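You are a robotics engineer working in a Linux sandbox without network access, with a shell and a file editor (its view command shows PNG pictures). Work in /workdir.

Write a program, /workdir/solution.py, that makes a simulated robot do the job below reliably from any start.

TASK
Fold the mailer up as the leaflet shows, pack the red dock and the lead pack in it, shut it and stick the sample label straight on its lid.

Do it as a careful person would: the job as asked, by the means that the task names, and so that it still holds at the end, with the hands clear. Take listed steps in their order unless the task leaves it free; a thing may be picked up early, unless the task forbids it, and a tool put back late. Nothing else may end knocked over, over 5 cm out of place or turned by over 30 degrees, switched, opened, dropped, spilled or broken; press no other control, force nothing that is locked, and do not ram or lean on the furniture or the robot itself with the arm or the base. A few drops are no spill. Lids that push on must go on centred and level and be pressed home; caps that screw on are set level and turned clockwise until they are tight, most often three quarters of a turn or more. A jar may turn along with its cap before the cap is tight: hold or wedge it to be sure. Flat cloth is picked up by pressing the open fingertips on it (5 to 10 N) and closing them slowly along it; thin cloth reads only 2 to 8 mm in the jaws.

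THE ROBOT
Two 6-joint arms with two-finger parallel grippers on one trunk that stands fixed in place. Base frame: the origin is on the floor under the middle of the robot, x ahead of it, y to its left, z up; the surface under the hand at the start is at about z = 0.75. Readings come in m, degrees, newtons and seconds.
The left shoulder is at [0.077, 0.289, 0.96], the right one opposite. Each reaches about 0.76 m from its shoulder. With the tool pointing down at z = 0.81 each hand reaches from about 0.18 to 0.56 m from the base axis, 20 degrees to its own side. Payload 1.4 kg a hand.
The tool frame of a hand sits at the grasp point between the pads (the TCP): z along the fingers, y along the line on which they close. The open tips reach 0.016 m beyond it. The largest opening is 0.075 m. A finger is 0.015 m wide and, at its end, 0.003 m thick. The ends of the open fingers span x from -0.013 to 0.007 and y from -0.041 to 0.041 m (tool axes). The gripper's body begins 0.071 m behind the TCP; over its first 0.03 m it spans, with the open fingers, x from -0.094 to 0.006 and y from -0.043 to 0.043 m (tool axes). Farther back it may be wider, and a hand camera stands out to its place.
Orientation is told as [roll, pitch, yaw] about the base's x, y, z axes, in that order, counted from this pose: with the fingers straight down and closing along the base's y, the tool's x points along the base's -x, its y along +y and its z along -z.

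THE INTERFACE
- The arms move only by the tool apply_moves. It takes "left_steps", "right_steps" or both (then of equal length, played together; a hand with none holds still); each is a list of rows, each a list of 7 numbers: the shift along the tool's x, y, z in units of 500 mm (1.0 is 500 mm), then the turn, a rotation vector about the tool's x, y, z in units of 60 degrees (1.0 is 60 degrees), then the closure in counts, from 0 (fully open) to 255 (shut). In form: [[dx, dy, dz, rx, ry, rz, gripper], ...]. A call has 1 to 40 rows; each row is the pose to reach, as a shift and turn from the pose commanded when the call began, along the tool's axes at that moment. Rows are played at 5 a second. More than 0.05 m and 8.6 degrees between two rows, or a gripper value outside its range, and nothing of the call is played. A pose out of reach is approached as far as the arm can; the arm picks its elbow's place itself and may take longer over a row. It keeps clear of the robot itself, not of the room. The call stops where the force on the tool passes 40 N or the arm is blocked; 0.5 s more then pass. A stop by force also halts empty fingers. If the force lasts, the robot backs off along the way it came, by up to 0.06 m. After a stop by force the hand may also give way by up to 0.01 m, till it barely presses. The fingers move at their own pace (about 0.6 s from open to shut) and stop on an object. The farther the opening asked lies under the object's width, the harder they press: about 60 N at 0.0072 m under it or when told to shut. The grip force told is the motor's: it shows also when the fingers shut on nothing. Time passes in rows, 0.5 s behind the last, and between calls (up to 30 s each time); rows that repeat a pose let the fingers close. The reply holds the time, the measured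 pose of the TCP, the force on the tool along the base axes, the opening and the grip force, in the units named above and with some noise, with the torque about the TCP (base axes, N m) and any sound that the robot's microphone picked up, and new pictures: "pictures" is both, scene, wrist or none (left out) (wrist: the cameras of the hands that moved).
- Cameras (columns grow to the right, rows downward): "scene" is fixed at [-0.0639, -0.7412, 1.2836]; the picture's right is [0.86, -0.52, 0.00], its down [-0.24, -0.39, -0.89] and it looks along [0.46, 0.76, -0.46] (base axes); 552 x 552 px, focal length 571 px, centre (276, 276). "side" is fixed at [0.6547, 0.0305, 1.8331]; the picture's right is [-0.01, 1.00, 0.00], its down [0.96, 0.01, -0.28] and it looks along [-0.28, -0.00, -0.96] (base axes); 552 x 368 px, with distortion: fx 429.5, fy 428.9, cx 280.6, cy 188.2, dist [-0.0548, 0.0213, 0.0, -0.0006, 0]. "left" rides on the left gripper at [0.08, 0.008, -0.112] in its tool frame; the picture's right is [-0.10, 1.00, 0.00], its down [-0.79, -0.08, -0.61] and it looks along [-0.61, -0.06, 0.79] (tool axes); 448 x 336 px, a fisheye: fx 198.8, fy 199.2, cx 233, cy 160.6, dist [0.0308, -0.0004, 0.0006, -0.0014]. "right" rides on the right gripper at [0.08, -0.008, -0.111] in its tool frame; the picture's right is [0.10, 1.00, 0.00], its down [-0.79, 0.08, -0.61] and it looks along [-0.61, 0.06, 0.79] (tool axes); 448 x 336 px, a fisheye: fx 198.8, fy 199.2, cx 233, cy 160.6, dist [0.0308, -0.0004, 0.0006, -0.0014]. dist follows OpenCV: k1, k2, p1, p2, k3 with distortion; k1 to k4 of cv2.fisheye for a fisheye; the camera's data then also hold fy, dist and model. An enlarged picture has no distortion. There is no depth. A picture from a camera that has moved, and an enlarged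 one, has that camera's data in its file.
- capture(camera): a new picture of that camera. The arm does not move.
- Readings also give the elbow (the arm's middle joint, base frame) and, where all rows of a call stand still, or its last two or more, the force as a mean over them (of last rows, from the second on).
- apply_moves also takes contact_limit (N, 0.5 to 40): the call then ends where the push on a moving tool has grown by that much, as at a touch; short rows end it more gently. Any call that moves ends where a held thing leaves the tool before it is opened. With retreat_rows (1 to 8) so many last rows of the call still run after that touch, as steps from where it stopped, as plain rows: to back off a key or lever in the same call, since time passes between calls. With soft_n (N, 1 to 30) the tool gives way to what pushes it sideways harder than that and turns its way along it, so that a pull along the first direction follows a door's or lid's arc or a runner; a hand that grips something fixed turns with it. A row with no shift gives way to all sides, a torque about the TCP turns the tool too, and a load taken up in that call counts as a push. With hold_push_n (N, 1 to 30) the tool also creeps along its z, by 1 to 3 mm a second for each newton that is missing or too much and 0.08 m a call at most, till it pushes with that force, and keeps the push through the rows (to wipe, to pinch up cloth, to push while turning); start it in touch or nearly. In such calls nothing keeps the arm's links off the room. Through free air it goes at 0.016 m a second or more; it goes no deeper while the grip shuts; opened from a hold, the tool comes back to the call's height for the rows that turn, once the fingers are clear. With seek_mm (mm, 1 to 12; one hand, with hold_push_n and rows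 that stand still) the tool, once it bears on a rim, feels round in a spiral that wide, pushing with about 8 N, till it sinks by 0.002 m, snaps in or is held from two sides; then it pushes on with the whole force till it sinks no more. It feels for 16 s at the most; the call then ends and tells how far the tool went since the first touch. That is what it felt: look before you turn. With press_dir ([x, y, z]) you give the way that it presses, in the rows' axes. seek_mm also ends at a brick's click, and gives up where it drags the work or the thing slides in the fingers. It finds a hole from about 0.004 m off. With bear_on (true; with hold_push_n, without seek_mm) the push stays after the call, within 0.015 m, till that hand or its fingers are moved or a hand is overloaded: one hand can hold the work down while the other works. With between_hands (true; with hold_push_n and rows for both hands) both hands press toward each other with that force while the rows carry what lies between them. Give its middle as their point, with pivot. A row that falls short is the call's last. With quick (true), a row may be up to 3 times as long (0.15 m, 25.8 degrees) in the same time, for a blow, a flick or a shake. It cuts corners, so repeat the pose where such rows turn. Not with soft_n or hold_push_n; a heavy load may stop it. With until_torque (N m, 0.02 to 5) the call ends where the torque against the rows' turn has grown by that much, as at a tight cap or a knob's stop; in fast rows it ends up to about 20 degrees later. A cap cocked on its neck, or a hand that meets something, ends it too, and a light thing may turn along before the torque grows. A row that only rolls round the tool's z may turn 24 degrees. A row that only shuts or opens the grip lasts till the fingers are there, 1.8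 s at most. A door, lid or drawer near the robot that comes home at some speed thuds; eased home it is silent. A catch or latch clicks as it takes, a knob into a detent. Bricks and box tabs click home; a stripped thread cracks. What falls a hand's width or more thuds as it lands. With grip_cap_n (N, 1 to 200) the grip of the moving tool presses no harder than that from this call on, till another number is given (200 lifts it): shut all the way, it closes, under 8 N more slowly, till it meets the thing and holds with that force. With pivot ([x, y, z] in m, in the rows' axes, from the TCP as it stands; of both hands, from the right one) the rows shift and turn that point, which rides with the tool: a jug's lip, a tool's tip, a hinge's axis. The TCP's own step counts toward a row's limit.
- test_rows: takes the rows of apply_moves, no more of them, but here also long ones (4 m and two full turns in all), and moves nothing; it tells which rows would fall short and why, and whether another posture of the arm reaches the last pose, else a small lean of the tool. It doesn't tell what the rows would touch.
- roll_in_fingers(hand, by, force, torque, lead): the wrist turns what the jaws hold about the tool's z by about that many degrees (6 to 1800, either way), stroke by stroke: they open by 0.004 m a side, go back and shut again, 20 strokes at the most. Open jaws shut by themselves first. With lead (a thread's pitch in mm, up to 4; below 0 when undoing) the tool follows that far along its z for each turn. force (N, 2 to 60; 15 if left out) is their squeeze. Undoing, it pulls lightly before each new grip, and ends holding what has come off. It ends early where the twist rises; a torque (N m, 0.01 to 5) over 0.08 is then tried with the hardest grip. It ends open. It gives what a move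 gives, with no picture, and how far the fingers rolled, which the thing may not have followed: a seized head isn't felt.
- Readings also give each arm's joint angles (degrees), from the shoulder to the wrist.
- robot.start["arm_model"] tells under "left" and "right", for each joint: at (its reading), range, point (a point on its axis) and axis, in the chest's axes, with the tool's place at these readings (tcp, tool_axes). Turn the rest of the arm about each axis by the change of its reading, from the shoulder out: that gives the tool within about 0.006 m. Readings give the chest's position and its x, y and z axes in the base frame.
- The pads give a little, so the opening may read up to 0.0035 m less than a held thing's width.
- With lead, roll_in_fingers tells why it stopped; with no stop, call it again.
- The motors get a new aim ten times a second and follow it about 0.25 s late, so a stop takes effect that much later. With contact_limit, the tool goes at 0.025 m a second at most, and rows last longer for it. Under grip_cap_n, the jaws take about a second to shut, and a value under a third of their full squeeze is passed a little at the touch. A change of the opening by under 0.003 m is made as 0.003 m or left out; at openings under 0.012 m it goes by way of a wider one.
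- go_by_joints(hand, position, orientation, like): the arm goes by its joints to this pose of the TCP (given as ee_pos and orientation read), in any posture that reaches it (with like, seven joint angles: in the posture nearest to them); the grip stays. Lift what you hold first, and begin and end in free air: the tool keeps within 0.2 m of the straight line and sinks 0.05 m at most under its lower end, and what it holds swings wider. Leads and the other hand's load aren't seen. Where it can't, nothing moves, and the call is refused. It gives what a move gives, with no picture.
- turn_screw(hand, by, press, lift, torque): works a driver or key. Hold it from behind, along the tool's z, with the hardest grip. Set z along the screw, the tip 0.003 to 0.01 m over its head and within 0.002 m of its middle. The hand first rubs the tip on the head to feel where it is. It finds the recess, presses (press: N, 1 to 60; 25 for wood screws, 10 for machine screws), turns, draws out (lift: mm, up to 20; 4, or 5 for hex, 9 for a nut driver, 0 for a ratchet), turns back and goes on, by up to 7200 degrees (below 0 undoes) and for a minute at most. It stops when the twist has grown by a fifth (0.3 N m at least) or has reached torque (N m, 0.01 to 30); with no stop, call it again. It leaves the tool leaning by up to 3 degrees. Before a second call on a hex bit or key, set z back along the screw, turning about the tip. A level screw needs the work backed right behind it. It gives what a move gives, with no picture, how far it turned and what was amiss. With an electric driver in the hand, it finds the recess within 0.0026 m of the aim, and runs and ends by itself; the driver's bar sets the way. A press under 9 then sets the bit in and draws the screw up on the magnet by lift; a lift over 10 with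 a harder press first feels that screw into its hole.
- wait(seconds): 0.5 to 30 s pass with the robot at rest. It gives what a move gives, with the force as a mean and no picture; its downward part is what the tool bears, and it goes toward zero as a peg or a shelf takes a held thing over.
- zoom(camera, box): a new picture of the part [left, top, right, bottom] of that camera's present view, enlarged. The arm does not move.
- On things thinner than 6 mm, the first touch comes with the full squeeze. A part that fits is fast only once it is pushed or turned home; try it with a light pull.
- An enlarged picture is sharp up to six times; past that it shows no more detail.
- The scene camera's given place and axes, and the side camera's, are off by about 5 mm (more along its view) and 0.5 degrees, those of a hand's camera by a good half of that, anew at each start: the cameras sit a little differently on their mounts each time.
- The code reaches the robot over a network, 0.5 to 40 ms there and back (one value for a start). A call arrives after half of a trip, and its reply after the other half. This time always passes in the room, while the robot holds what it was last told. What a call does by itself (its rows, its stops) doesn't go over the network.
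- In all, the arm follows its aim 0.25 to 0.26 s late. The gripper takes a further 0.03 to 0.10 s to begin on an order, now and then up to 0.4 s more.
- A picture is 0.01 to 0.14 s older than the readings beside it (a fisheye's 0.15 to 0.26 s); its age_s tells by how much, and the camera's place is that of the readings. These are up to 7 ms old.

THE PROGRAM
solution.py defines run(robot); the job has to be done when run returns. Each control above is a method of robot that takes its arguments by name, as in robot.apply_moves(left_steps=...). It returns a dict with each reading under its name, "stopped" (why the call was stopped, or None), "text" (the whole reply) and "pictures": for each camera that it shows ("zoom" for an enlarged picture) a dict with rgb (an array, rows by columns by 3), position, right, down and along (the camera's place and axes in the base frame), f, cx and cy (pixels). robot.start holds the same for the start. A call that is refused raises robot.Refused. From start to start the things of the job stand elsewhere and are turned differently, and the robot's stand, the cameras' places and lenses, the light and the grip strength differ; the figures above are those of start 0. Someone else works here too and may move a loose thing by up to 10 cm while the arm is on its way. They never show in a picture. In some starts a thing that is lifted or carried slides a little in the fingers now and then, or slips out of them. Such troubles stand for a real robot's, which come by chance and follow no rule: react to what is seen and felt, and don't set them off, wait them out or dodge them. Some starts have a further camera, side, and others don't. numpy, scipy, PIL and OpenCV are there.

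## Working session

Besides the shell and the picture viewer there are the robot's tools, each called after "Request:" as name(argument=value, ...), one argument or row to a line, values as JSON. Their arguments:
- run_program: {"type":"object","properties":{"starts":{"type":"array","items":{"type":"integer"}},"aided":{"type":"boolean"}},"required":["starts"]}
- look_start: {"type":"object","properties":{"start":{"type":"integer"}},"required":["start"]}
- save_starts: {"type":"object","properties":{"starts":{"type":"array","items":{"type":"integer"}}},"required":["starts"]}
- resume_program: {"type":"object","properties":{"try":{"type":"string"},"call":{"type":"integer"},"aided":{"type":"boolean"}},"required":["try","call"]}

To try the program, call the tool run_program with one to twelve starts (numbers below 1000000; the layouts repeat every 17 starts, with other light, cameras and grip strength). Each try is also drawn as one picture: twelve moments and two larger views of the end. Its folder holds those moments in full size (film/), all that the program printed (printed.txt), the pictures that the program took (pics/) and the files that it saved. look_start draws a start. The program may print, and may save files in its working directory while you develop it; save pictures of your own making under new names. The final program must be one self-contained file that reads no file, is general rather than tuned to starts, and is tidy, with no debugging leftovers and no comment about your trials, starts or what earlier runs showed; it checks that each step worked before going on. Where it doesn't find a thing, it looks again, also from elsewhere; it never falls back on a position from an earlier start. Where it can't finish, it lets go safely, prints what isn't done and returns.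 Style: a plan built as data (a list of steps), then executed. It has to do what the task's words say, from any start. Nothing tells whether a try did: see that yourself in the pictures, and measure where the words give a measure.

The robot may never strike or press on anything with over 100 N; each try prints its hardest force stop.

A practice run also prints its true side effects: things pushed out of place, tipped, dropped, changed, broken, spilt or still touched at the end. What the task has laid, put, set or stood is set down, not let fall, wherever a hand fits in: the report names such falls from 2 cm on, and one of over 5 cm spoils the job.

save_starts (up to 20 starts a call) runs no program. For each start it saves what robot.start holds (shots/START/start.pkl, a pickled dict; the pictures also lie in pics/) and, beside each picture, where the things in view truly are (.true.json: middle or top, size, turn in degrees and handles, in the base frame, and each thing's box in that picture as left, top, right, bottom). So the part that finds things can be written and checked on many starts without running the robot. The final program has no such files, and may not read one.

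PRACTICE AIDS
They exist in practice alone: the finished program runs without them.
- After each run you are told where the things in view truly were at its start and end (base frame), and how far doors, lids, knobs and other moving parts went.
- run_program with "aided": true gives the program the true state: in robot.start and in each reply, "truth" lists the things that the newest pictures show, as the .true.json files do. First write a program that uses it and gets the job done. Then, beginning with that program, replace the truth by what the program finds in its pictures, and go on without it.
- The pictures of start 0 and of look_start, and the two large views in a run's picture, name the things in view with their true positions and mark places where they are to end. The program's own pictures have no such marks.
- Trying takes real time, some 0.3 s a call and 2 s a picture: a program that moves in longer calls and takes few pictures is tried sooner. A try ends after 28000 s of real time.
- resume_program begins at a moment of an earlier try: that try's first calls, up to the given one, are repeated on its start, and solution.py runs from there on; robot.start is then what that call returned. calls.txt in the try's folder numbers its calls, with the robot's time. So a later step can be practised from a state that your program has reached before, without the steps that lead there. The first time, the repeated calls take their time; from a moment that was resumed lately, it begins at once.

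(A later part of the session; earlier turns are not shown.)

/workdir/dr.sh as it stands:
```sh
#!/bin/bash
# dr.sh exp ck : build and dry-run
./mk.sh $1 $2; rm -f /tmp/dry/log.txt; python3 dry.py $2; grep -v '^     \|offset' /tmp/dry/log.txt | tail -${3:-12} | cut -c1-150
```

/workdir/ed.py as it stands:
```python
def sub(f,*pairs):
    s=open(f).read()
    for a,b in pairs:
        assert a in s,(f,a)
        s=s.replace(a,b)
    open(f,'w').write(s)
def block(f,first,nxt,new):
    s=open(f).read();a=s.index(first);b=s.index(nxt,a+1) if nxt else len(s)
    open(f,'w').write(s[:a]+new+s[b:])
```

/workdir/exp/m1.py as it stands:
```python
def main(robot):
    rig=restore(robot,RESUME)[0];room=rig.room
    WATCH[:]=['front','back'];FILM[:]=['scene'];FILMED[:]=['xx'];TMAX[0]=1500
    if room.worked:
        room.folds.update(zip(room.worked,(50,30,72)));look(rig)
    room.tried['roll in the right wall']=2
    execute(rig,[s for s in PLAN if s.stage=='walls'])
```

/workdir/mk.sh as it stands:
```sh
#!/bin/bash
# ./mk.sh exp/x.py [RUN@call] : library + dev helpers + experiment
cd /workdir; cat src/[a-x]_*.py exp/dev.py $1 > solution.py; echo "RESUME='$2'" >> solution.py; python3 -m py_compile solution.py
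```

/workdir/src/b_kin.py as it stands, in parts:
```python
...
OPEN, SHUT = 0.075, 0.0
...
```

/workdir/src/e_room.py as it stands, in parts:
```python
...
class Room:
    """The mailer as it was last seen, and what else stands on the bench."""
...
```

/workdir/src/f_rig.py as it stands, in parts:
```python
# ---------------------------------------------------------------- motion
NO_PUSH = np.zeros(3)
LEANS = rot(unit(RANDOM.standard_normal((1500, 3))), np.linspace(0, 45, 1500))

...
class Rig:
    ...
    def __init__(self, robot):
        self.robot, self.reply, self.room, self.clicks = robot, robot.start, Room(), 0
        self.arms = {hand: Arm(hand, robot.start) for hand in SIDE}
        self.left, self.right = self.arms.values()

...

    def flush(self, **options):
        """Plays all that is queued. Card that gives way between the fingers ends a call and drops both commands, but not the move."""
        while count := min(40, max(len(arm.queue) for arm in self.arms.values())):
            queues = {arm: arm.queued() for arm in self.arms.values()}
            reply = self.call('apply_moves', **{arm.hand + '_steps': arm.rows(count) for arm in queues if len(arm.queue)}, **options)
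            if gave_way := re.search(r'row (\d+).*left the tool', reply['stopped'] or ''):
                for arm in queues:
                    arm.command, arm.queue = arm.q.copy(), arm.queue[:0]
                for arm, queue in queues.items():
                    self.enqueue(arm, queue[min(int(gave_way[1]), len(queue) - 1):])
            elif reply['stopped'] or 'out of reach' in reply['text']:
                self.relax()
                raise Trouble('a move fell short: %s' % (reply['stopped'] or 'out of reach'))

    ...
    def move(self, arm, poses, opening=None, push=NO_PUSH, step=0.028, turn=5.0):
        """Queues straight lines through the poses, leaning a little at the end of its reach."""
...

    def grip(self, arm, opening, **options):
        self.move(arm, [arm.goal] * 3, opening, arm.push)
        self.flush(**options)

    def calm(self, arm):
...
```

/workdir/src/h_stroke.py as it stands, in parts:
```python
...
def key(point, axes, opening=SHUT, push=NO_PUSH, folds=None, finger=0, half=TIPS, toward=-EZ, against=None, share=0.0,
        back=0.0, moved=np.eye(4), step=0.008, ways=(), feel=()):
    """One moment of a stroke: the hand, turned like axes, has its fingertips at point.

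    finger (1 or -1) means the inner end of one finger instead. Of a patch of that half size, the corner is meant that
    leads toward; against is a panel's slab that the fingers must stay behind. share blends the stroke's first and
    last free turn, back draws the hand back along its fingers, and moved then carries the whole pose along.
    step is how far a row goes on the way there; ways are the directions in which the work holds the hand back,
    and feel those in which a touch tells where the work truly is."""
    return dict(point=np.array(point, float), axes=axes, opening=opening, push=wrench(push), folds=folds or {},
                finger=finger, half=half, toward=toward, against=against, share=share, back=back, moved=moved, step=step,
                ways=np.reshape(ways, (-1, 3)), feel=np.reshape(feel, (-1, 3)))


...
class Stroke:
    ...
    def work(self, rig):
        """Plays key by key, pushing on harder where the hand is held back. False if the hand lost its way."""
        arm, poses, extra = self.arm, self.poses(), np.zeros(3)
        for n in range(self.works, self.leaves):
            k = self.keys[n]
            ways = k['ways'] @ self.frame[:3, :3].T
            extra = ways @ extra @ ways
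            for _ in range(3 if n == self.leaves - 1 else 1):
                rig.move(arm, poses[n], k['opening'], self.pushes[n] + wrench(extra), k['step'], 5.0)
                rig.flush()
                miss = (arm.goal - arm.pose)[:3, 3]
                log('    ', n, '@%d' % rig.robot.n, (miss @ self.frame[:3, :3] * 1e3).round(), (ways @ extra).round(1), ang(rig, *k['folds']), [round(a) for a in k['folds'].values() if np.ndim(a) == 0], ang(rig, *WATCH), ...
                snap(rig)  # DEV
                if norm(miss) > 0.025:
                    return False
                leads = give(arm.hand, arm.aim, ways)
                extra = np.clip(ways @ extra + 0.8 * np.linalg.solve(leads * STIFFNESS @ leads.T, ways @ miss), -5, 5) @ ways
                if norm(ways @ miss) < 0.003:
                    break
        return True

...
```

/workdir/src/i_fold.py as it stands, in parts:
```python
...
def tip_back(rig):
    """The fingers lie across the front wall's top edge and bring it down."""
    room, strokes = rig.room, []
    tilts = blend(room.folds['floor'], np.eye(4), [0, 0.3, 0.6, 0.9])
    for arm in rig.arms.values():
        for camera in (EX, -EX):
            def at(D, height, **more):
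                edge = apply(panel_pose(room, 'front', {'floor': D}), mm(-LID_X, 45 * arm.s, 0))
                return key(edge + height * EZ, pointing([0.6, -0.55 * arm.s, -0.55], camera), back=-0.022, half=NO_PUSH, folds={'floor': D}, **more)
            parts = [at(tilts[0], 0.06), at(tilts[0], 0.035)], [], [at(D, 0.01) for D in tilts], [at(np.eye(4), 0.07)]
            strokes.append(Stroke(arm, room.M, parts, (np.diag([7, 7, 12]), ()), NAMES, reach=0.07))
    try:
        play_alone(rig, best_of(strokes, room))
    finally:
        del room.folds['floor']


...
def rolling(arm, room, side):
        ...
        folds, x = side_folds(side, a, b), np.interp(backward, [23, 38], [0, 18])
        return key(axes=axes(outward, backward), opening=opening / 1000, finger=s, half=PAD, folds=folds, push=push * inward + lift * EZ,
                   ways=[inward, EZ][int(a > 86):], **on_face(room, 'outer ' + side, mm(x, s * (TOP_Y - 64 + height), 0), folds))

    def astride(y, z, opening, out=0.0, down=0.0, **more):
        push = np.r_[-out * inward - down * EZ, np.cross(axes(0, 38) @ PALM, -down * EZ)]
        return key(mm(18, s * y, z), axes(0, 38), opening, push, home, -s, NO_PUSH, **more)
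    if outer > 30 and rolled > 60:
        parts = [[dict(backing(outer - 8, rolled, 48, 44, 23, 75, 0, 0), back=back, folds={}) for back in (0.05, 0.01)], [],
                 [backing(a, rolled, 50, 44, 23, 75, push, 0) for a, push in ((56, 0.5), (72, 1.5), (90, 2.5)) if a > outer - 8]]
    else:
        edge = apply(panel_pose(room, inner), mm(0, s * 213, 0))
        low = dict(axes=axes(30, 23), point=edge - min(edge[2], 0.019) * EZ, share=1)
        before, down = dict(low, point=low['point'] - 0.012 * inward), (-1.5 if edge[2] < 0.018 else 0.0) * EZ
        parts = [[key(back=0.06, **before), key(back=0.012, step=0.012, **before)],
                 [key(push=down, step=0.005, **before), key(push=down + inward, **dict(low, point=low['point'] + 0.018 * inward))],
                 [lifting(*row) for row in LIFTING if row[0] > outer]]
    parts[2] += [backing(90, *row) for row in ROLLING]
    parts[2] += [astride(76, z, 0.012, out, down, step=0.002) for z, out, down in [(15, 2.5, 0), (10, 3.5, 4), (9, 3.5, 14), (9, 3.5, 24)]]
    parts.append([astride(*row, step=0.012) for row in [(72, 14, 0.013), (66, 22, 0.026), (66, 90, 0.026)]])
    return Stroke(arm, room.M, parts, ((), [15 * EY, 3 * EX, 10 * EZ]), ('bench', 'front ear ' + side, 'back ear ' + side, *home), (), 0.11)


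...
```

```bash
cd /workdir && cat src/j_lid.py src/k_pack.py; grep -n "grip_cap\|rig.grip" src/*.py
```

```text
# ---------------------------------------------------------------- the lid
def bend_tuck(rig, peak=138):
    """The tuck's own spring keeps the box down. Afterwards the lid is left steep enough for shutting."""
    room = rig.room
    moments = [({'tuck': a, 'lid': min(room.folds['lid'], -0.52 * a)}, np.interp(a, [0, 25, 140], [0, 1.2, 2.4]), -EZ)
               for a in np.linspace(room.folds['tuck'], peak, 7)[1:]]
    ending = [{'tuck': 116, 'lid': -52}, {'tuck': 98, 'lid': -34}, {'tuck': 82, 'lid': -17}, {'tuck': 80, 'lid': -34}]
    perform_alone(rig, [stroke for arm in rig.arms.values() for stroke in
                        pinching(arm, room, 'tuck', mm(247, arm.s * 46, 0.8), -arm.s * EY, moments, -15 * arm.s, ending)], dwell=12)


def bend_wing(rig, side, peak=86):
    room, s, wing = rig.room, SIDE[side], 'wing ' + side
    first = max(room.folds[wing], 18)
    moments = [({wing: a}, 0, panel_pose(room, 'lid')[:3, 2]) for a in np.linspace(first, peak, 4)[1:]]
    strokes = pinching(rig.arms[side], room, wing, mm(170, s * 106, 0.8), -s * EY, moments, -15 * s, None, {wing: first}, 0.056)
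    perform(rig, strokes, holding(rig, (0, 20), (10, 15), 16), dwell=3)


def crease_wing(rig, side, peak=165):
    """One fingertip pushes the wing over while the other finger passes behind the lid and backs it."""
    room, s, arm, wing, strokes = rig.room, SIDE[side], rig.arms[side], 'wing ' + side, []
    rest, lid = room.folds[wing], panel_pose(room, 'lid')
    corner = apply(lid, mm(170, s * (WING_Y + 1), 0))
    for camera in (EX, -EX):
        axes = lid[:3, :3] @ rot(s * EX, 20) @ pointing(rot(EZ, -15 * s) @ (-s * EY), camera)
        finger = np.sign(axes[:, 1] @ lid[:3, 2])

        def at(angle, r, slack, push=0.0, fold=None, **more):
            face = on_face(room, wing, mm(170, s * (WING_Y + r), 0), {wing: angle})
            span = finger * axes[:, 1] @ (face['point'] - corner)
            return key(axes=axes, opening=span + slack / 1000, push=-s * push * EY, folds={wing: fold or angle}, finger=finger, half=PAD, **face, **more)
        work = [at(a, r, slack, push, ways=EY) for a, r, slack, push in
                [(58, 42, 24, 1), (78, 41, 20, 1.8), (98, 40, 14, 2.4), (118, 38, 4, 2.6), (142, 37, 0, 2), (peak, 36, 0, 0.5)] if a > rest + 5]
        parts = ([at(min(rest - 12, 68), 42, 30, fold=rest, back=back) for back in (0.06, 0.015)], [], work,
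                 [at(125, 37, 4), at(75, 38, 16, fold=92), at(72, 38, 16, fold=92, back=0.04, step=0.014)])
        strokes.append(Stroke(arm, room.M, parts, ([12 * axes[:, 1]], ()), (wing, 'lid'), reach=0.07))
    perform(rig, strokes, holding(rig, (15, 10), (8, 15)), dwell=4)


def across_lid(camera, lean):
    """Axes of a hand that closes from front to back, and which of its fingers is the rear one."""
    axes = pointing(rot(-EY, lean) @ -EZ, camera)
    return axes, np.sign(axes[0, 1])


def steadying(rig):
    """The other hand's fingers lie across the side wall on its side during a stroke."""
    def hold(stroke):
        arm = rig.other(stroke.arm)
        return best_of([bearing(stroke, arm, mm(-30, arm.s * 70, 64), pointing([0.3, -0.85 * arm.s, -0.5], camera), 13, np.diag([7, 12, 12]))
                        for camera in (EX, -EX)], rig.room)
    return hold


def standing(arm, room, peak=36):
    """The hand comes under the lid from the side and pushes it over."""
    return pressing(arm, room, 'lid', lambda _: mm(190, arm.s * 40, 0), peak, 2.0,
                    lambda angle: pointing([0.15, -0.85 * arm.s, np.interp(angle, [-60, 10], [-0.4, -0.8])], -EX), freedom=0.3, beside=['wing ' + arm.hand])


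def stand_lid(rig):
    perform(rig, [standing(arm, rig.room) for arm in rig.arms.values()], steadying(rig), dwell=4)


SHUT_LID = dict.fromkeys(('lid', 'tuck', 'wing left', 'wing right'), 90.0)
# Shutting the lid: its angle, the tuck's, and how far the hand leans toward the robot.
SHUTTING = [(-8, 116, 0), (8, 116, 2), (24, 117, 9), (38, 119, 17), (50, 120, 23), (59, 118, 26)]


def shutting(arm, room, camera):
    """The open jaws ride on the lid's front corner: one fingertip keeps the tuck in, the other finger brings the lid down."""
    lid, tuck = room.folds['lid'], room.folds['tuck']

    def astride(a, t, lean, opening=None, **more):
        folds, (axes, rear) = {'lid': a, 'tuck': t}, across_lid(camera, lean)
        face, across = on_face(room, 'tuck', mm(TUCK_X + 36, arm.s * 20, 0), folds), rear * axes[:, 1]
        T = panel_pose(room, 'lid', folds)
        to_corner = apply(T, mm(TUCK_X, 0, 0)) - face['point']
        span = to_corner @ across if a < lean else to_corner @ T[:3, 2] / (across @ T[:3, 2])
        return key(axes=axes, opening=opening or min(span, OPEN), finger=-rear, half=PAD, **{'folds': folds, **face, **more})

    def on_lid(a, x, lean, opening, push, **more):
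        folds, (axes, rear) = {'lid': a, 'tuck': np.interp(a, [65, 90], [108, 90])}, across_lid(camera, lean)
        T = panel_pose(room, 'lid', folds)
        return key(apply(T, mm(x, arm.s * 20, 0)), axes, opening, -push * EZ, folds, rear, NO_PUSH, **more)
    first = np.interp(lid, *np.array(SHUTTING).T[::2])
    work = [astride(lid, 116, first, 0.055, ways=[EX, EZ])]
    work += [astride(a, t, lean, ways=[EX, EZ]) for a, t, lean in [(lid + 3, 116, first)] + SHUTTING if a > lid + 2]
    work += [on_lid(64, 175, 18, 0.058, 1, step=0.003), on_lid(72, 178, 14, OPEN, 1.5, step=0.004), on_lid(82, 182, 14, OPEN, 2)]
    work += [on_lid(90, 186, 14, OPEN, push, step=0.004) for push in (5, 12)]
    parts = ([astride(lid, tuck - 12, first, 0.055, back=back, folds={}) for back in (0.04, 0.008)], [], work,
             [on_lid(90, 186, 14, OPEN, 0), dict(on_lid(90, 186, 14, OPEN, 0, back=0.12, step=0.016), folds={'lid': 45, 'tuck': 88})])
    return Stroke(arm, room.M, parts, ([12 * EX], ()), ('lid', 'tuck', 'front'), [mm(0, 8, 0)], 0.06)


def shut_lid(rig):
    perform_alone(rig, [shutting(arm, rig.room, camera) for arm in rig.arms.values() for camera in (EY, -EY)], dwell=2)


# ---------------------------------------------------------------- packing
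# Where the fingertips take a thing, its width there, the force of the grip, and its seat in the mailer.
Load = namedtuple('Load', 'spot width force seat')
LOADS = {'pack': Load(mm(-10, 0, 10), 0.036, 14, mm(5, -24, 0)), 'dock': Load(mm(-11, 0, 25), 0.04, 25, mm(5, 26, 0))}
PACKING_LEAN = 26


def close_up(rig, arm, point, radius=0.07):
    """A hand's picture, whole and enlarged round a point."""
    rig.calm(arm)
    whole = rig.hand_view(arm)
    clues = [clues_of(rig, view) for view in (whole, rig.hand_view(arm, box_round(whole, point, radius)))]
    dump(rig, 'close', clues, truth=rig.reply.get('truth'))  # DEV
    return clues


def taking(arm, T, name, lean):
    load = LOADS[name]

    def at(height, slack, **more):
        return key(load.spot + height * EZ, rot(-EY, lean) @ DOWN, load.width + slack, half=NO_PUSH, **more)
    parts = ([at(0.075, 0.024)], [at(0.04, 0.024, step=0.012), at(0, 0.024)], [], [at(0.02, -0.01), at(0.085, -0.01, step=0.014)])
    return Stroke(arm, T, parts, ([6 * EX], ()), (name, 'tray', 'bench'), reach=0.045)


def take(rig, name):
    """The hand looks at the thing from right above it, and takes it across its short side, leaning as it must in the mailer if it can."""
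    room, load, T = rig.room, LOADS[name], located(rig, name)
    room.things.pop(name, None)
    for lean in (PACKING_LEAN, 12, -2, -16):
        if (stroke := best_of([taking(arm, T @ flat_pose(0, 0, turn, 0), name, lean) for arm in rig.arms.values() for turn in (0, 180)], room)).tight < 0.8:
            break
    else:
        forget(room, name)
        raise NoRoom('no hand gets at the ' + name)
    arm = stroke.arm
    log('   plan', arm.hand, lean, round(stroke.tight, 2), stroke.x.round(1))  # DEV
    rig.clear_way(rig.other(arm), stroke.bodies())
    stroke.come(rig)
    stroke.frame = found_again(room, close_up(rig, arm, apply(T, load.spot * EZ)), name, stroke.frame)
    stroke.meet(rig)
    rig.settle(arm, 0.0025, 1)
    rig.grip(arm, load.width - 0.01, grip_cap_n=load.force)
    arm.load = name, lean
    forget(room, name)
    stroke.leave(rig)
    check_load(rig, arm)


def check_load(rig, arm):
    rig.flush()
    name = arm.load[0]
    log('   load', round(arm.width * 1e3, 1), rig.reply[arm.hand + '_gripper_force'])  # DEV
    if arm.width < arm.opening + 0.002:
        arm.load = None
        rig.grip(arm, OPEN, grip_cap_n=200)
        raise Trouble('the %s is not in the hand' % name)


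def carrier(rig, name):
    return next((arm for arm in rig.arms.values() if arm.load and arm.load[0] == name), None)


def putting(arm, T, name, lean):
    """The thing comes in from the side, is set down and let go."""
    load = LOADS[name]

    def at(height, slack=-0.01, aside=0, **more):
        return key(load.spot + [0, aside, height], rot(-EY, lean) @ DOWN, load.width + slack, half=NO_PUSH, **more)
    parts = ([at(0.088, aside=0.12 * arm.s * (lean == PACKING_LEAN)), at(0.085, step=0.02)], [at(0.012, step=0.012)], [at(-0.004, step=0.004)],
             [at(-0.002, 0.009), at(-0.002, 0.009), at(0.085, 0.009, step=0.014)])
    return Stroke(arm, T, parts, ([1 * EX], ()), ('bench',))


def packing(arm, room, name):
    return putting(arm, room.M @ shift(LOADS[name].seat), name, PACKING_LEAN)


def putting_aside(arm, room):
    """Puts the load on a free place of the bench that the hand reaches at ease, turned away from its shoulder."""
    yaw, reach = (v.ravel() for v in np.meshgrid(np.arange(-60, 61, 5), np.arange(0.3, 0.46, 0.03)))
    T = flat_pose(*CHAIN[arm.hand][0][0, :2], yaw) @ shift(reach[:, None] * EX)
    slabs = np.array([BODY['trunk'], *room.things.values(), block(room.M @ shift(0.05 * EX), 0.24, 0.2, 0, 0.1)])
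    free = np.minimum(room.free_bench(T[:, :3, 3]), slab_distances(slabs, T[:, :3, 3]).min(0))
    bare = copy.copy(room)
    bare.M = None
    tight = np.max([stroke.tightness(np.zeros((len(T), 1)), bare, moves=T).max(0)
                    for stroke in (putting(arm, np.eye(4), *arm.load), taking(arm, np.eye(4), arm.load[0], PACKING_LEAN))], 0)
    return putting(arm, T[(np.minimum(free, 0.075) - abs(yaw) / 6000 - 0.03 * tight ** 4).argmax()], *arm.load)


def set_down(rig, stroke, into_mailer=False):
    arm, name = stroke.arm, stroke.arm.load[0]
    log('   plan', arm.hand, round(stroke.tight, 2), stroke.x.round(1))  # DEV
    rig.clear_way(rig.other(arm), stroke.bodies())
    stroke.come(rig)
    check_load(rig, arm)
    if into_mailer:
        stroke.sight(rig)
    stroke.meet(rig)
    stroke.work(rig)
    arm.load = None
    stroke.leave(rig)
    note_thing(rig.room, name, stroke.frame)
    rig.grip(arm, OPEN, grip_cap_n=200)


def pack(rig, name):
    """A thing that had to be taken with another lean is first set down where it can be taken anew."""
    if not carrier(rig, name):
        take(rig, name)
    room, arm = rig.room, carrier(rig, name)
    if arm.load[1] != PACKING_LEAN:
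        return set_down(rig, putting_aside(arm, room).choose(room))
    stroke = packing(arm, room, name).choose(room)
    if stroke.tight < 0.9 or not make_room(rig, [stroke], stroke.tight):
        set_down(rig, stroke, True)


def look_down(rig, height):
    """Close pictures of the mailer from above."""
    arm = nearest_arm(rig, rig.room.M)
    arm = rig.other(arm) if arm.load else arm
    if not rig.other(arm).load and (T := rig.free_pose(arm, rig.room.M @ pose(DOWN, mm(20, 0, 190)))) is not None:
        rig.clear_way(rig.other(arm), arm.bodies(T, OPEN, NO_PUSH))
        rig.travel(arm, T)
    return close_up(rig, arm, apply(rig.room.M, height * EZ), 0.065)


def look_inside(rig):
    """Notes what lies in its place in the mailer, clear of the wings and the tuck."""
    look(rig)
    room, clues = rig.room, look_down(rig, 0.02)
    for name in LOADS:
        if not carrier(rig, name) and (T := find_thing(clues, name)) is not None:
            log('   inside', name, ((inv(room.M) @ T)[:2, 3] * 1e3).round(1), yaw_of(inv(room.M) @ T).round(1))  # DEV
            note_thing(room, name, T)
            room.packed.discard(name)
            if (abs(apply(inv(room.M) @ T, SHAPES[name]) - mm(7, 0, 0))[:, :2] < mm(46, 63)).all():
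                room.packed.add(name)
                forget(room, name)


def look_at_lid(rig):
    """The open box's rim can pass for a shut lid, but not while the dock is to be seen."""
    room = rig.room
    look(rig)
    if room.folds['lid'] > 80 and find_thing(look_down(rig, 0.02), 'dock') is not None:
        room.folds['lid'], room.worked = 0.0, dict(SHUT_LID)
        look(rig)
src/k_pack.py:45:    rig.grip(arm, load.width - 0.01, grip_cap_n=load.force)
src/k_pack.py:58:        rig.grip(arm, OPEN, grip_cap_n=200)
src/k_pack.py:107:    rig.grip(arm, OPEN, grip_cap_n=200)
```

```bash
cd /workdir && cat > /tmp/e.py <<'EOF'
from ed import *
sub('src/f_rig.py',
 ("self.robot, self.reply, self.room, self.clicks = robot, robot.start, Room(), 0", "self.robot, self.reply, self.room, self.clicks, self.squeeze = robot, robot.start, Room(), 0, FULL_SQUEEZE"),
 ("NO_PUSH = np.zeros(3)\n", "NO_PUSH, FULL_SQUEEZE = np.zeros(3), 200\n"),
 ("def flush(self, **options):", "def flush(self):"),
 ("for arm in queues if len(arm.queue)}, **options)", "for arm in queues if len(arm.queue)}, grip_cap_n=self.squeeze)"),
 ("""    def grip(self, arm, opening, **options):
        self.move(arm, [arm.goal] * 3, opening, arm.push)
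        self.flush(**options)
""", """    def grip(self, arm, opening, squeeze=FULL_SQUEEZE):
        \"\"\"The squeeze holds till the next grip.\"\"\"
        self.flush()
        self.squeeze = squeeze
        self.move(arm, [arm.goal] * 3, opening, arm.push)
        self.flush()
"""))
sub('src/k_pack.py',
 ("rig.grip(arm, load.width - 0.01, grip_cap_n=load.force)", "rig.grip(arm, load.width - 0.01, load.force)"),
 ("        rig.grip(arm, OPEN, grip_cap_n=200)\n", "        rig.grip(arm, OPEN)\n"),
 ("    rig.grip(arm, OPEN, grip_cap_n=200)\n", "    rig.grip(arm, OPEN)\n"))
sub('src/h_stroke.py',
 ("back=0.0, moved=np.eye(4), step=0.008, ways=(), feel=()):", "back=0.0, moved=np.eye(4), step=0.008, ways=(), feel=(), squeeze=None):"),
 ("back=back, moved=moved, step=step,\n", "back=back, moved=moved, step=step, squeeze=squeeze,\n"),
 ("            extra = ways @ extra @ ways\n", "            extra, rig.squeeze = ways @ extra @ ways, k['squeeze'] or rig.squeeze\n"))
sub('src/i_fold.py',
 ("[astride(76, z, 0.012, out, down, step=0.002) for z, out, down in [(15, 2.5, 0), (10, 3.5, 4), (9, 3.5, 14), (9, 3.5, 24)]]",
  "[astride(77, z, 0.002, out, down, step=0.002, squeeze=8) for z, out, down in [(15, 0, 0), (10, 0, 6), (9, 0, 16), (9, 0, 26)]]"),
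 ("    finally:\n        if rig.clicks > clicks:", "    finally:\n        rig.squeeze = FULL_SQUEEZE\n        if rig.clicks > clicks:"))
EOF
PYTHONPATH=. python3 /tmp/e.py && grep -n "flush(.\+)" src/*.py; ./mk.sh exp/m1.py 074_start36@383,074_start42@397
```

```text
src/f_rig.py:127:    def flush(self):
```

Request:
resume_program(
  try="074_start42",
  call=397,
  aided=true,
)

```text
start 42: the program ran to its end; ended at 772 s after 51 calls; force stops 0; side effects: none; picture: runs/079_start42/film.png
truly, at the start (base frame, m): mailer middle [0.282, -0.112, 0.751], turned -110.0 degrees; red dock middle [0.356, -0.444, 0.778], turned 68.0 degrees; mailer inside top [0.285, -0.113, 0.752], turned -110.0 degrees; lead pack middle [0.272, -0.404, 0.764], turned 62.0 degrees; sample label middle [0.439, 0.224, 0.825], turned -112.0 degrees; sample tray middle [0.315, -0.424, 0.756], turned 65.0 degrees; mailer left front ear middle [0.239, 0.011, 0.751], turned to -0.0 degrees (shut 90.0, open 0.0); mailer left outer wall middle [0.32, -0.005, 0.751], turned to -0.0 degrees (shut 90.0, open 0.0); mailer front wall middle [0.204, -0.084, 0.751], turned to 0.0 degrees (shut 90.0, open 0.0); mailer left wall top middle [0.331, 0.027, 0.751], turned to -0.0 degrees (shut 90.0, open 0.0); mailer left inner wall middle [0.342, 0.059, 0.751], turned to -0.0 degrees (shut 90.0, open 0.0); mailer left back ear middle [0.392, -0.044, 0.751], turned to 0.0 degrees (shut 90.0, open 0.0); mailer right inner wall middle [0.221, -0.282, 0.751], turned to -0.0 degrees (shut 90.0, open 0.0); mailer back wall middle [0.36, -0.14, 0.751], turned to -0.0 degrees (shut 90.0, open 0.0); mailer right wall top middle [0.232, -0.25, 0.751], turned to -0.0 degrees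 (shut 90.0, open 0.0); mailer right back ear middle [0.324, -0.234, 0.751], turned to 0.0 degrees (shut 90.0, open 0.0)
truly, at the end (base frame, m): mailer middle [0.404, -0.015, 0.751], turned -87.0 degrees; red dock middle [0.356, -0.444, 0.778], turned 68.0 degrees; mailer inside top [0.408, -0.015, 0.752], turned -87.0 degrees; lead pack middle [0.272, -0.404, 0.764], turned 62.0 degrees; sample label middle [0.439, 0.224, 0.825], turned -112.0 degrees; mailer left wall top middle [0.399, 0.063, 0.815], turned to 94.3 degrees (shut 90.0, open 0.0); mailer right wall top middle [0.408, -0.094, 0.815], turned to 91.6 degrees (shut 90.0, open 0.0); mailer left lid wing middle [0.493, 0.087, 0.842], turned to 0.0 degrees (shut 90.0, open 0.0); mailer right lid wing middle [0.496, -0.101, 0.854], turned to 37.1 degrees (shut 90.0, open 0.0); mailer left outer wall middle [0.399, 0.066, 0.783], turned to 89.6 degrees (shut 90.0, open 0.0); mailer left inner wall middle [0.399, 0.061, 0.783], turned to 85.0 degrees (shut 90.0, open 0.0); mailer right outer wall middle [0.409, -0.096, 0.783], turned to 89.6 degrees (shut 90.0, open 0.0); mailer left back ear middle [0.428, 0.065, 0.782], turned to 89.5 degrees (shut 90.0, open 0.0); mailer right inner wall middle [0.408, -0.091, 0.784], turned to 87.8 degrees (shut 90.0, open 0.0); label feeder middle [0.479, 0.207, 0.787], turned -112.0 degrees; mailer lid middle [0.498, -0.01, 0.841], turned to -57.2 degrees (shut 90.0, open 0.0)
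truly, parts that move: mailer left front ear turns from 90 (shut) to 0 (open) degrees: -0 at the start, -0 to 89.4 on the way, 89.4 at the end; mailer left outer wall turns from 90 (shut) to 0 (open) degrees: -0 at the start, -0 to 89.6 on the way, 89.6 at the end; mailer front wall turns from 90 (shut) to 0 (open) degrees: 0 at the start, 0 to 91.2 on the way, 90.8 at the end; mailer left wall top turns from 90 (shut) to 0 (open) degrees: -0 at the start, -0 to 94.4 on the way, 94.3 at the end; mailer left inner wall turns from 90 (shut) to 0 (open) degrees: -0 at the start, -0 to 85 on the way, 85 at the end; mailer left back ear turns from 90 (shut) to 0 (open) degrees: 0 at the start, 0 to 89.5 on the way, 89.5 at the end; mailer right inner wall turns from 90 (shut) to 0 (open) degrees: -0 at the start, -0 to 104.5 on the way, 87.8 at the end; mailer back wall turns from 90 (shut) to 0 (open) degrees: -0 at the start, -0 to 88.4 on the way, 88.4 at the end
```

Request:
resume_program(
  try="074_start36",
  call=383,
  aided=true,
)

```text
start 36: the program ran to its end; ended at 694 s after 35 calls; force stops 0; side effects: none; picture: runs/080_start36/film.png
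truly, at the start (base frame, m): mailer middle [0.443, -0.196, 0.751], turned -73.0 degrees; red dock middle [0.367, -0.479, 0.778], turned 34.0 degrees; mailer inside top [0.447, -0.195, 0.752], turned -73.0 degrees; lead pack middle [0.319, -0.399, 0.764], turned 28.0 degrees; sample label middle [0.545, 0.19, 0.825], turned -109.0 degrees; mailer left inner wall middle [0.391, -0.023, 0.751], turned to -0.0 degrees (shut 90.0, open 0.0); mailer left wall top middle [0.401, -0.055, 0.751], turned to -0.0 degrees (shut 90.0, open 0.0); mailer left front ear middle [0.336, -0.124, 0.751], turned to -0.0 degrees (shut 90.0, open 0.0); mailer left outer wall middle [0.411, -0.088, 0.751], turned to -0.0 degrees (shut 90.0, open 0.0); mailer right front ear middle [0.395, -0.316, 0.751], turned to -0.0 degrees (shut 90.0, open 0.0); sample tray middle [0.344, -0.44, 0.756], turned 31.0 degrees; mailer front wall middle [0.364, -0.22, 0.751], turned to 0.0 degrees (shut 90.0, open 0.0); mailer left back ear middle [0.492, -0.076, 0.751], turned to 0.0 degrees (shut 90.0, open 0.0); mailer right outer wall middle [0.476, -0.305, 0.751], turned to -0.0 degrees (shut 90.0, open 0.0); mailer right wall top middle [0.486, -0.337, 0.751], turned to -0.0 degrees (shut 90.0, open 0.0); mailer right inner wall middle [0.496, -0.369, 0.751], turned to -0.0 degrees (shut 90.0, open 0.0)
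truly, at the end (base frame, m): mailer middle [0.397, 0.014, 0.751], turned -85.0 degrees; red dock middle [0.367, -0.479, 0.778], turned 34.0 degrees; mailer inside top [0.401, 0.014, 0.752], turned -85.0 degrees; lead pack middle [0.319, -0.399, 0.764], turned 28.0 degrees; sample label middle [0.545, 0.19, 0.825], turned -109.0 degrees; mailer right wall top middle [0.404, -0.065, 0.815], turned to 91.0 degrees (shut 90.0, open 0.0); mailer left wall top middle [0.389, 0.092, 0.815], turned to 90.3 degrees (shut 90.0, open 0.0); mailer left lid wing middle [0.48, 0.119, 0.845], turned to 1.2 degrees (shut 90.0, open 0.0); mailer right lid wing middle [0.49, -0.07, 0.855], turned to 34.1 degrees (shut 90.0, open 0.0); mailer right outer wall middle [0.404, -0.067, 0.783], turned to 89.6 degrees (shut 90.0, open 0.0); mailer right front ear middle [0.376, -0.067, 0.781], turned to 89.5 degrees (shut 90.0, open 0.0); mailer right inner wall middle [0.404, -0.062, 0.784], turned to 88.4 degrees (shut 90.0, open 0.0); mailer left outer wall middle [0.389, 0.095, 0.783], turned to 89.6 degrees (shut 90.0, open 0.0); mailer left inner wall middle [0.39, 0.089, 0.784], turned to 89.0 degrees (shut 90.0, open 0.0); mailer left back ear middle [0.418, 0.095, 0.782], turned to 89.4 degrees (shut 90.0, open 0.0); mailer right back ear middle [0.433, -0.062, 0.782], turned to 89.4 degrees (shut 90.0, open 0.0)
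truly, parts that move: mailer left inner wall turns from 90 (shut) to 0 (open) degrees: -0 at the start, -0 to 89 on the way, 89 at the end; mailer left wall top turns from 90 (shut) to 0 (open) degrees: -0 at the start, -0 to 90.3 on the way, 90.3 at the end; mailer left front ear turns from 90 (shut) to 0 (open) degrees: -0 at the start, -0 to -0 on the way, -0 at the end; mailer left outer wall turns from 90 (shut) to 0 (open) degrees: -0 at the start, -0 to 89.6 on the way, 89.6 at the end; mailer right front ear turns from 90 (shut) to 0 (open) degrees: -0 at the start, -0 to 90 on the way, 89.5 at the end; mailer front wall turns from 90 (shut) to 0 (open) degrees: 0 at the start, 0 to 91.2 on the way, 90.7 at the end; mailer left back ear turns from 90 (shut) to 0 (open) degrees: 0 at the start, 0 to 89.4 on the way, 89.4 at the end; mailer right outer wall turns from 90 (shut) to 0 (open) degrees: -0 at the start, -0 to 90.4 on the way, 89.6 at the end
```

```bash
cd /workdir && for r in 079 080; do for d in runs/${r}*; do echo $d; grep -v "feel\|near\|stops so" $d/log.txt | cut -c1-150 | tail -32; done; done
```

```text
runs/079_start42
TIPPED 0.64
   plan right 0.74 [-1.1  2.4  2.8]
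     2 @407 [ 0. -0. -0.] [] -99 [] 89/88 w 0 0
     3 @408 [ 1. -0.  1.] [] -99 [] 89/88 w 0 0
     4 @409 [ 2. -0. -0.] [] -99 [] 89/88 w 0 0
     5 @410 [ 0. -0. -0.] [] -99 [] 89/88 w 0 0
== @415 t713 q0.70/1 back=90 BEL=90 BER=85(89) front=90 FEL=90 FER=89 IL=90(85) IR=76(53) lid=-57 OL=90 OR=52 TL=90(94) TR=33(56) WR=38 M 320 -145 14
## roll in the right wall
   plan right 0 2.87 [0. 0. 0.] 0.95 [-0.5  0.2 -0.4 -0.2 -1.2]
   place 0.5 13.4 2.87 [ 0.396 -0.016] 1
   plan left 0.0 [0.]
     6 @419 [ 4.  5. -2.] [] -99 [] 91/88 w 2 0
     7 @420 [ 4.  8. -2.] [] -99 [] 91/88 w 2 0
== @425 t737 q0.71/1 back=90 BEL=90 BER=82(89) front=90 FEL=90 FER=88 IL=90(85) IR=71(53) lid=-57 OL=90 OR=51 TL=90(94) TR=39(56) WR=37 M 391 -26 1
## roll in the right wall
   plan right 2 0.48 [0. 0. 0.] 0.57 [-0.4  0.9  0.7 -2.  -0.8]
     2 @429 [ 2. -1.  0.] [0. 0.] 57/56/53 [56, 12, 98] 91/88 w 75 75
     3 @430 [ 3. -2.  2.] [-0.3  0.2] 73/56/53 [72, 12, 98] 91/88 w 75 75
     4 @431 [ 4. -1.  1.] [0.9] 90/56/53 [90, 12, 98] 91/88 w 75 75
     5 @432 [ 1. -2.  0.] [1.] 90/56/53 [90, 12, 61] 91/88 w 58 58
     6 @433 [ 2. -1.  1.] [1.1] 90/56/53 [90, 12, 79] 91/88 w 51 52
     7 @434 [ 4. -2.  1.] [1.3] 90/59/54 [90, 12, 100] 91/88 w 46 46
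     8 @435 [ 4. -1.  1.] [1.6] 90/73/69 [90, 12, 125] 91/88 w 34 36
     9 @436 [ 3. -2.  0.] [1.7] 90/82/79 [90, 32, 125] 91/88 w 24 26
     10 @437 [ 3. -5. -0.] [1.8] 90/76/104 [90, 55, 125] 91/88 w 6 2
     11 @438 [ 4. -0. -1.] [] 90/76/104 [90, 90, 90] 91/88 w 6 2
     12 @439 [ 5. -1. -4.] [] 90/87/94 [90, 90, 90] 91/88 w 6 2
   ! 440 heard: click
     13 @440 [ 5. -0.  7.] [] 90/91/90 [90, 90, 90] 91/88 w 6 2
     14 @441 [10.  1. 11.] [] 90/91/89 [90, 90, 90] 91/88 w 6 2
== @448 t772 q0.81/1 back=90 BEL=90 BER=90 front=90 FEL=90 FER=90 IL=90(85) IR=90 lid=-57 OL=90 OR=90 TL=90(94) TR=90 WR=37 M 394 -23 2
runs/080_start36
## roll in the right wall
   plan right 2 1.7 [ 0.1 -0.1  0. ] 0.63 [-0.4  0.6  0.7 -0.  -0.6]
   place 1.1 6.4 1.7 [0.397 0.019] 6
   plan left 0.0 [0.]
     6 @387 [-0.  8. -3.] [] -99 [] 91/88 w 2 0
     7 @388 [-3.  5. -3.] [] -99 [] 91/88 w 2 0
== @393 t652 q0.79/1 back=90 BEL=90 BER=87 front=90 FEL=90 FER=88 IL=90 IR=15 lid=-53 OL=90 TL=90 TR=2 WR=33 M 400 13 5
## roll in the right wall
   plan right 1 0.49 [0. 0. 0.] 0.59 [-0.5  0.5  0.5 -0.  -1.2]
     4 @397 [-1. -2. -0.] [0. 0.] 9/16/38 [4, 12, 48] 91/88 w 0 0
     5 @398 [-0. -1.  1.] [-0.4  0.1] 34/11/28 [26, 12, 44] 91/88 w 0 0
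     6 @399 [-0.  2.  3.] [-0.8  0.6] 58/10/26 [50, 12, 42] 91/88 w 30 30
     7 @400 [-2.  2. -1.] [-0.6  1. ] 80/9/26 [72, 12, 42] 91/88 w 64 64
     8 @401 [-0.  3.  2.] [-0.   0.6] 90/16/35 [86, 12, 48] 91/88 w 64 64
     9 @402 [-1. -2. -1.] [0.7] 90/30/46 [90, 12, 61] 91/88 w 58 58
     10 @403 [-1. -2.  2.] [0.6] 90/44/52 [90, 12, 79] 91/88 w 51 52
     11 @404 [ 1. -2.  2.] [1.] 90/61/56 [90, 12, 100] 91/88 w 45 46
     12 @405 [ 2. -2.  1.] [1.4] 90/81/59 [90, 12, 125] 91/88 w 36 36
     13 @406 [ 2. -2.  2.] [1.5] 90/102/61 [90, 32, 125] 91/88 w 23 26
     14 @407 [ 3. -5.  2.] [2.] 90/71/109 [90, 55, 125] 91/88 w 6 2
     15 @408 [ 5. -1. -0.] [] 90/73/107 [90, 90, 90] 91/88 w 6 2
     16 @409 [ 5. -2. -2.] [] 90/86/95 [90, 90, 90] 91/88 w 6 2
   ! 410 heard: click
     17 @410 [ 5. -2.  4.] [] 90/90/90 [90, 90, 90] 91/89 w 6 2
     18 @411 [11.  1. 10.] [] 90/90/90 [90, 90, 90] 91/89 w 6 2
== @418 t694 q0.78/1 back=90 BEL=90 BER=90 front=90 FEL=90 FER=90 IL=90 IR=90 lid=-53 OL=90 OR=90 TL=90 TR=90 WR=33 M 399 14 5
```

```bash
cd /workdir
cat > /tmp/e.py <<'EOF'
from ed import *
sub('src/i_fold.py',("for back in (0.05, 0.01)], [],","for back in (0.055, 0.022)], [],"))
EOF
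PYTHONPATH=. python3 /tmp/e.py; ./dr.sh exp/m1.py 075_start36@437 14
```

```text
dry ok, t=3 
  key 5 room 0.6 ball18@[-14.  63.  79.] strain 0.0  other 0.5
  key 6 room 0.6 ball18@[-14.  63.  79.] strain 0.0  other 0.5
  key 7 room 0.6 ball18@[-14.  63.  79.] strain 0.0  other 0.5
TROUBLE there is no room for both hands
== @447 t3 q0.00/0 back=90 BEL=90 BER=79 front=90 FEL=90 FER=89 IL=90 IR=45 lid=-54 OL=90 OR=51 TL=90 TR=34 WR=33 M 402 2 6
Traceback (most recent call last):
  File "solution.py", line 2636, in run
    try: main(robot)
  File "solution.py", line 2656, in main
    execute(rig,[s for s in PLAN if s.stage=='walls'])
  File "solution.py", line 2511, in execute
    raise Trouble('could not ' + step.name)
sol.Trouble: could not roll in the right wall
```

```bash
cd /workdir && cat src/l_label.py
```

```text
# ---------------------------------------------------------------- the label
LABEL, LABEL_SEAT, ON_FEEDER = tier(80, 60, 0)[[0, 1, 3, 2]], shift(mm(0, -20, 65.2)), shift(mm(0, 0, 75))
# A grasp of the label's end tells the camera's side, and how the fingers are turned on the label.
LABEL_GRASPS = [(camera, turn) for camera in (1, -1) for turn in (0, 15, -15, 30, -30)]


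def fit_label(clues, T, spread):
    """The label's pose near T, from its outline in the pictures, or None. spread tells how far it may be shifted (mm) and turned."""
    def placed(x):
        return T @ pose(rv(np.radians((x * spread)[3:])), (x * spread)[:3] / 1000)

    def misfit(x, view, rays):
        corners = apply(placed(x), LABEL) - view.T[:3, 3]
        sides, middle = unit(np.cross(corners, np.roll(corners, -1, 0))), corners.mean(0)
        return 1000 * norm(middle) * ((rays @ sides.T * -np.sign(sides @ middle)).max(1) + 0.5 / view.f[0])

    def fit(seen):
        x = np.zeros(6)
        for loss in ('soft_l1', 'cauchy'):
            x = least_squares(lambda x: np.concatenate([0.3 * x] + [misfit(x, *s) for s in seen]), x, loss=loss, f_scale=0.5, max_nfev=15).x
        return x
    seen = []
    for c in clues:
        expected, found = c.view.project(apply(T, LABEL)), [(0.55, None)]
        area = cv2.contourArea(np.float32(expected)) + 1
        for outline in (outline for mask in whites(c.view.smooth) for outline in outlines(mask & (c.maps[..., 2] > 0))):
            if 0.6 < cv2.contourArea(outline) / area < 1.5 and norm(outline.mean(0) - expected.mean(0)) ** 2 < area:
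                sight = c.view, c.view.rays(outline[np.linspace(0, len(outline) - 1, 80).astype(int)]) @ c.view.T[:3, :3].T
                found.append((np.exp(-misfit(fit([sight]), *sight) ** 2).mean(), sight))
        log('   label fits', np.round(sorted(f[0] for f in found), 2))  # DEV
        seen += filter(None, [max(found, key=lambda f: f[0])[1]])
    if seen: log('   label', (fit(seen) * spread).round(1))  # DEV
    return placed(fit(seen)) if seen else None


def label_key(grasp, slope, x, z, opening=SHUT, **more):
    """The lower fingertip at x and z from the middle of the label's near end."""
    camera, turn = grasp
    axes = rot(EY, slope) @ rot(EZ, turn) @ pointing(EX, camera * EY)
    return key(mm(x - 40, 0, z), axes, opening, finger=-np.sign(axes[2, 1]), half=NO_PUSH, **more)


def peeling(arm, T, grasp):
    """The lower finger gets under the label's free end and lifts it as the jaws shut; then the hand peels it off."""
    def at(*place, **more):
        return label_key(grasp, 40, *place, folds=SHUT_LID, **more)
    parts = ([at(-6, -4, 0.034, back=0.038)], [at(-6, -4, 0.034, back=-0.012), at(0, 0, 0.03, back=-0.012, step=0.003)],
             [at(0, 6, 0.02, back=-0.012, step=0.003), at(11, 3, 0.008, step=0.003), at(13, 6, step=0.002), at(13, 6)]
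             + [at(13 + 0.3 * h, 6 + h, step=0.004) for h in (12, 25, 40, 55, 85)], [at(38, 98)])
    return Stroke(arm, T, parts, ([12 * EY], ()), ('label', 'feeder'), reach=0.05)


def laying(arm, room, grasp):
    """The label's far end meets the lid first, and the hand swings down about it."""
    def at(angle, *opening, **more):
        x, _, z = rot(EY, angle) @ (-66.5 * EX)
        return label_key(grasp, 48, 80 + x, z, *opening, folds=SHUT_LID, **more)
    parts = ([at(62, moved=shift(0.025 * EZ))], [], [at(angle, step=0.004) for angle in (62, 48, 34, 20, 6)],
             [at(6, 0.012), at(6, 0.012), at(6, 0.012, moved=shift(mm(-18, 0, 1)), step=0.003), at(6, 0.012, moved=shift(mm(-30, 0, 35)))])
    return Stroke(arm, room.M @ LABEL_SEAT, parts, ([5 * EY], ()), ('lid',))


def label_ways(rig):
    """The ways to peel the label, each with the way to lay it and the grasp in both, the best first."""
    room, T = rig.room, located(rig, 'label') @ ON_FEEDER
    arm = nearest_arm(rig, T)
    ways = [(peeling(arm, T, grasp).choose(room), laying(arm, room, grasp).choose(room), grasp) for grasp in LABEL_GRASPS]
    return sorted(ways, key=lambda way: way[0].cost + way[1].cost + (way[2][1] / 90) ** 2)


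def peel_label(rig):
    """The hand looks at the label from close by before it takes it."""
    room, (stroke, _, grasp) = rig.room, label_ways(rig)[0]
    arm = stroke.arm
    if stroke.tight > 0.9:
        forget(room, 'label')
        raise NoRoom('no hand gets at the label')
    log('   plan', arm.hand, grasp, round(stroke.tight, 2), stroke.x.round(1))  # DEV
    rig.clear_way(rig.other(arm), stroke.bodies())
    stroke.come(rig)
    clues = close_up(rig, arm, stroke.frame[:3, 3])
    stroke.frame = fit_label(clues, found_again(room, clues, 'label', room.places['label']) @ ON_FEEDER, (6, 6, 5, 1, 1, 5))
    if stroke.frame is None:
        raise Trouble('the label cannot be made out')
    stroke.meet(rig)
    rig.settle(arm, 0.002, 2)
    arm.load = 'label', grasp
    forget(room, 'label')
    stroke.work(rig)
    stroke.leave(rig)


def stick_label(rig):
    room = rig.room
    if not carrier(rig, 'label'):
        peel_label(rig)
    arm = carrier(rig, 'label')
    stroke = laying(arm, room, arm.load[1]).choose(room)
    log('   plan', arm.hand, round(stroke.tight, 2), stroke.x.round(1))  # DEV
    rig.clear_way(rig.other(arm), stroke.bodies())
    stroke.begin(rig)
    stroke.work(rig)
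    arm.load = None
    stroke.leave(rig)


def dabbing(arm, room):
    """The fingertips press the label down spot by spot, from its far end on."""
    axes, spots = at_ease(arm, room.M, np.zeros(3)), [apply(room.label, mm(x, y, 0)) for x in (30, 10, -10, -30) for y in (0, 20, -20)]
    dabs = [key(spot + height * EZ, axes, push=-push * EZ, step=step)
            for spot in spots for height, push, step in ((0.009, 0, 0.01), (0, 1.5, 0.0016), (0, 4, 1), (0, 7, 1), (0, 7, 1), (0.009, 0, 0.004))]
    parts = [key(spots[0] + height * EZ, axes) for height in (0.06, 0.03)], dabs, [], [key(spots[-1] + 0.06 * EZ, axes, step=0.015)]
    return Stroke(arm, room.M, parts, (0.4 * ANY_WAY, ()), ('lid', 'tuck', 'front', 'back', 'wing left', 'wing right'))


def press_label(rig):
    perform_alone(rig, [dabbing(arm, rig.room) for arm in rig.arms.values()])
    rig.flush()
    rig.room.pressed = True


def look_at_label(rig):
    room = rig.room
    look(rig)
    T = fit_label(look_down(rig, 0.065), room.M @ LABEL_SEAT, (15, 15, 2, 1, 3, 15))
    room.label = None if T is None else flat_pose(*(inv(room.M) @ T)[:2, 3], yaw_of(inv(room.M) @ T), LABEL_SEAT[2, 3])


def place_mailer(rig):
    """While its front wall is still a handle, the mailer goes where it leaves room round the things, can be packed and can take the label."""
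    room, ways = copy.copy(rig.room), label_ways(rig)
    room.things = {**room.things, **{name: block(T, 0.17, 0.13, 0, 0.2) for name, T in room.places.items() if name != 'tray'}}
    strokes = [lay for peel, lay, _ in ways if peel.cost < min(way[0].cost for way in ways) + 0.2]
    M, lowest, staying = best_place(room, strokes, min(stroke.tight for stroke in strokes),
                                    [packing(nearest_arm(rig, located(rig, name)), room, name) for name in LOADS])
    if lowest < staying - 2:
        carry(rig, M)
    else:
        rig.room.placed = True
```

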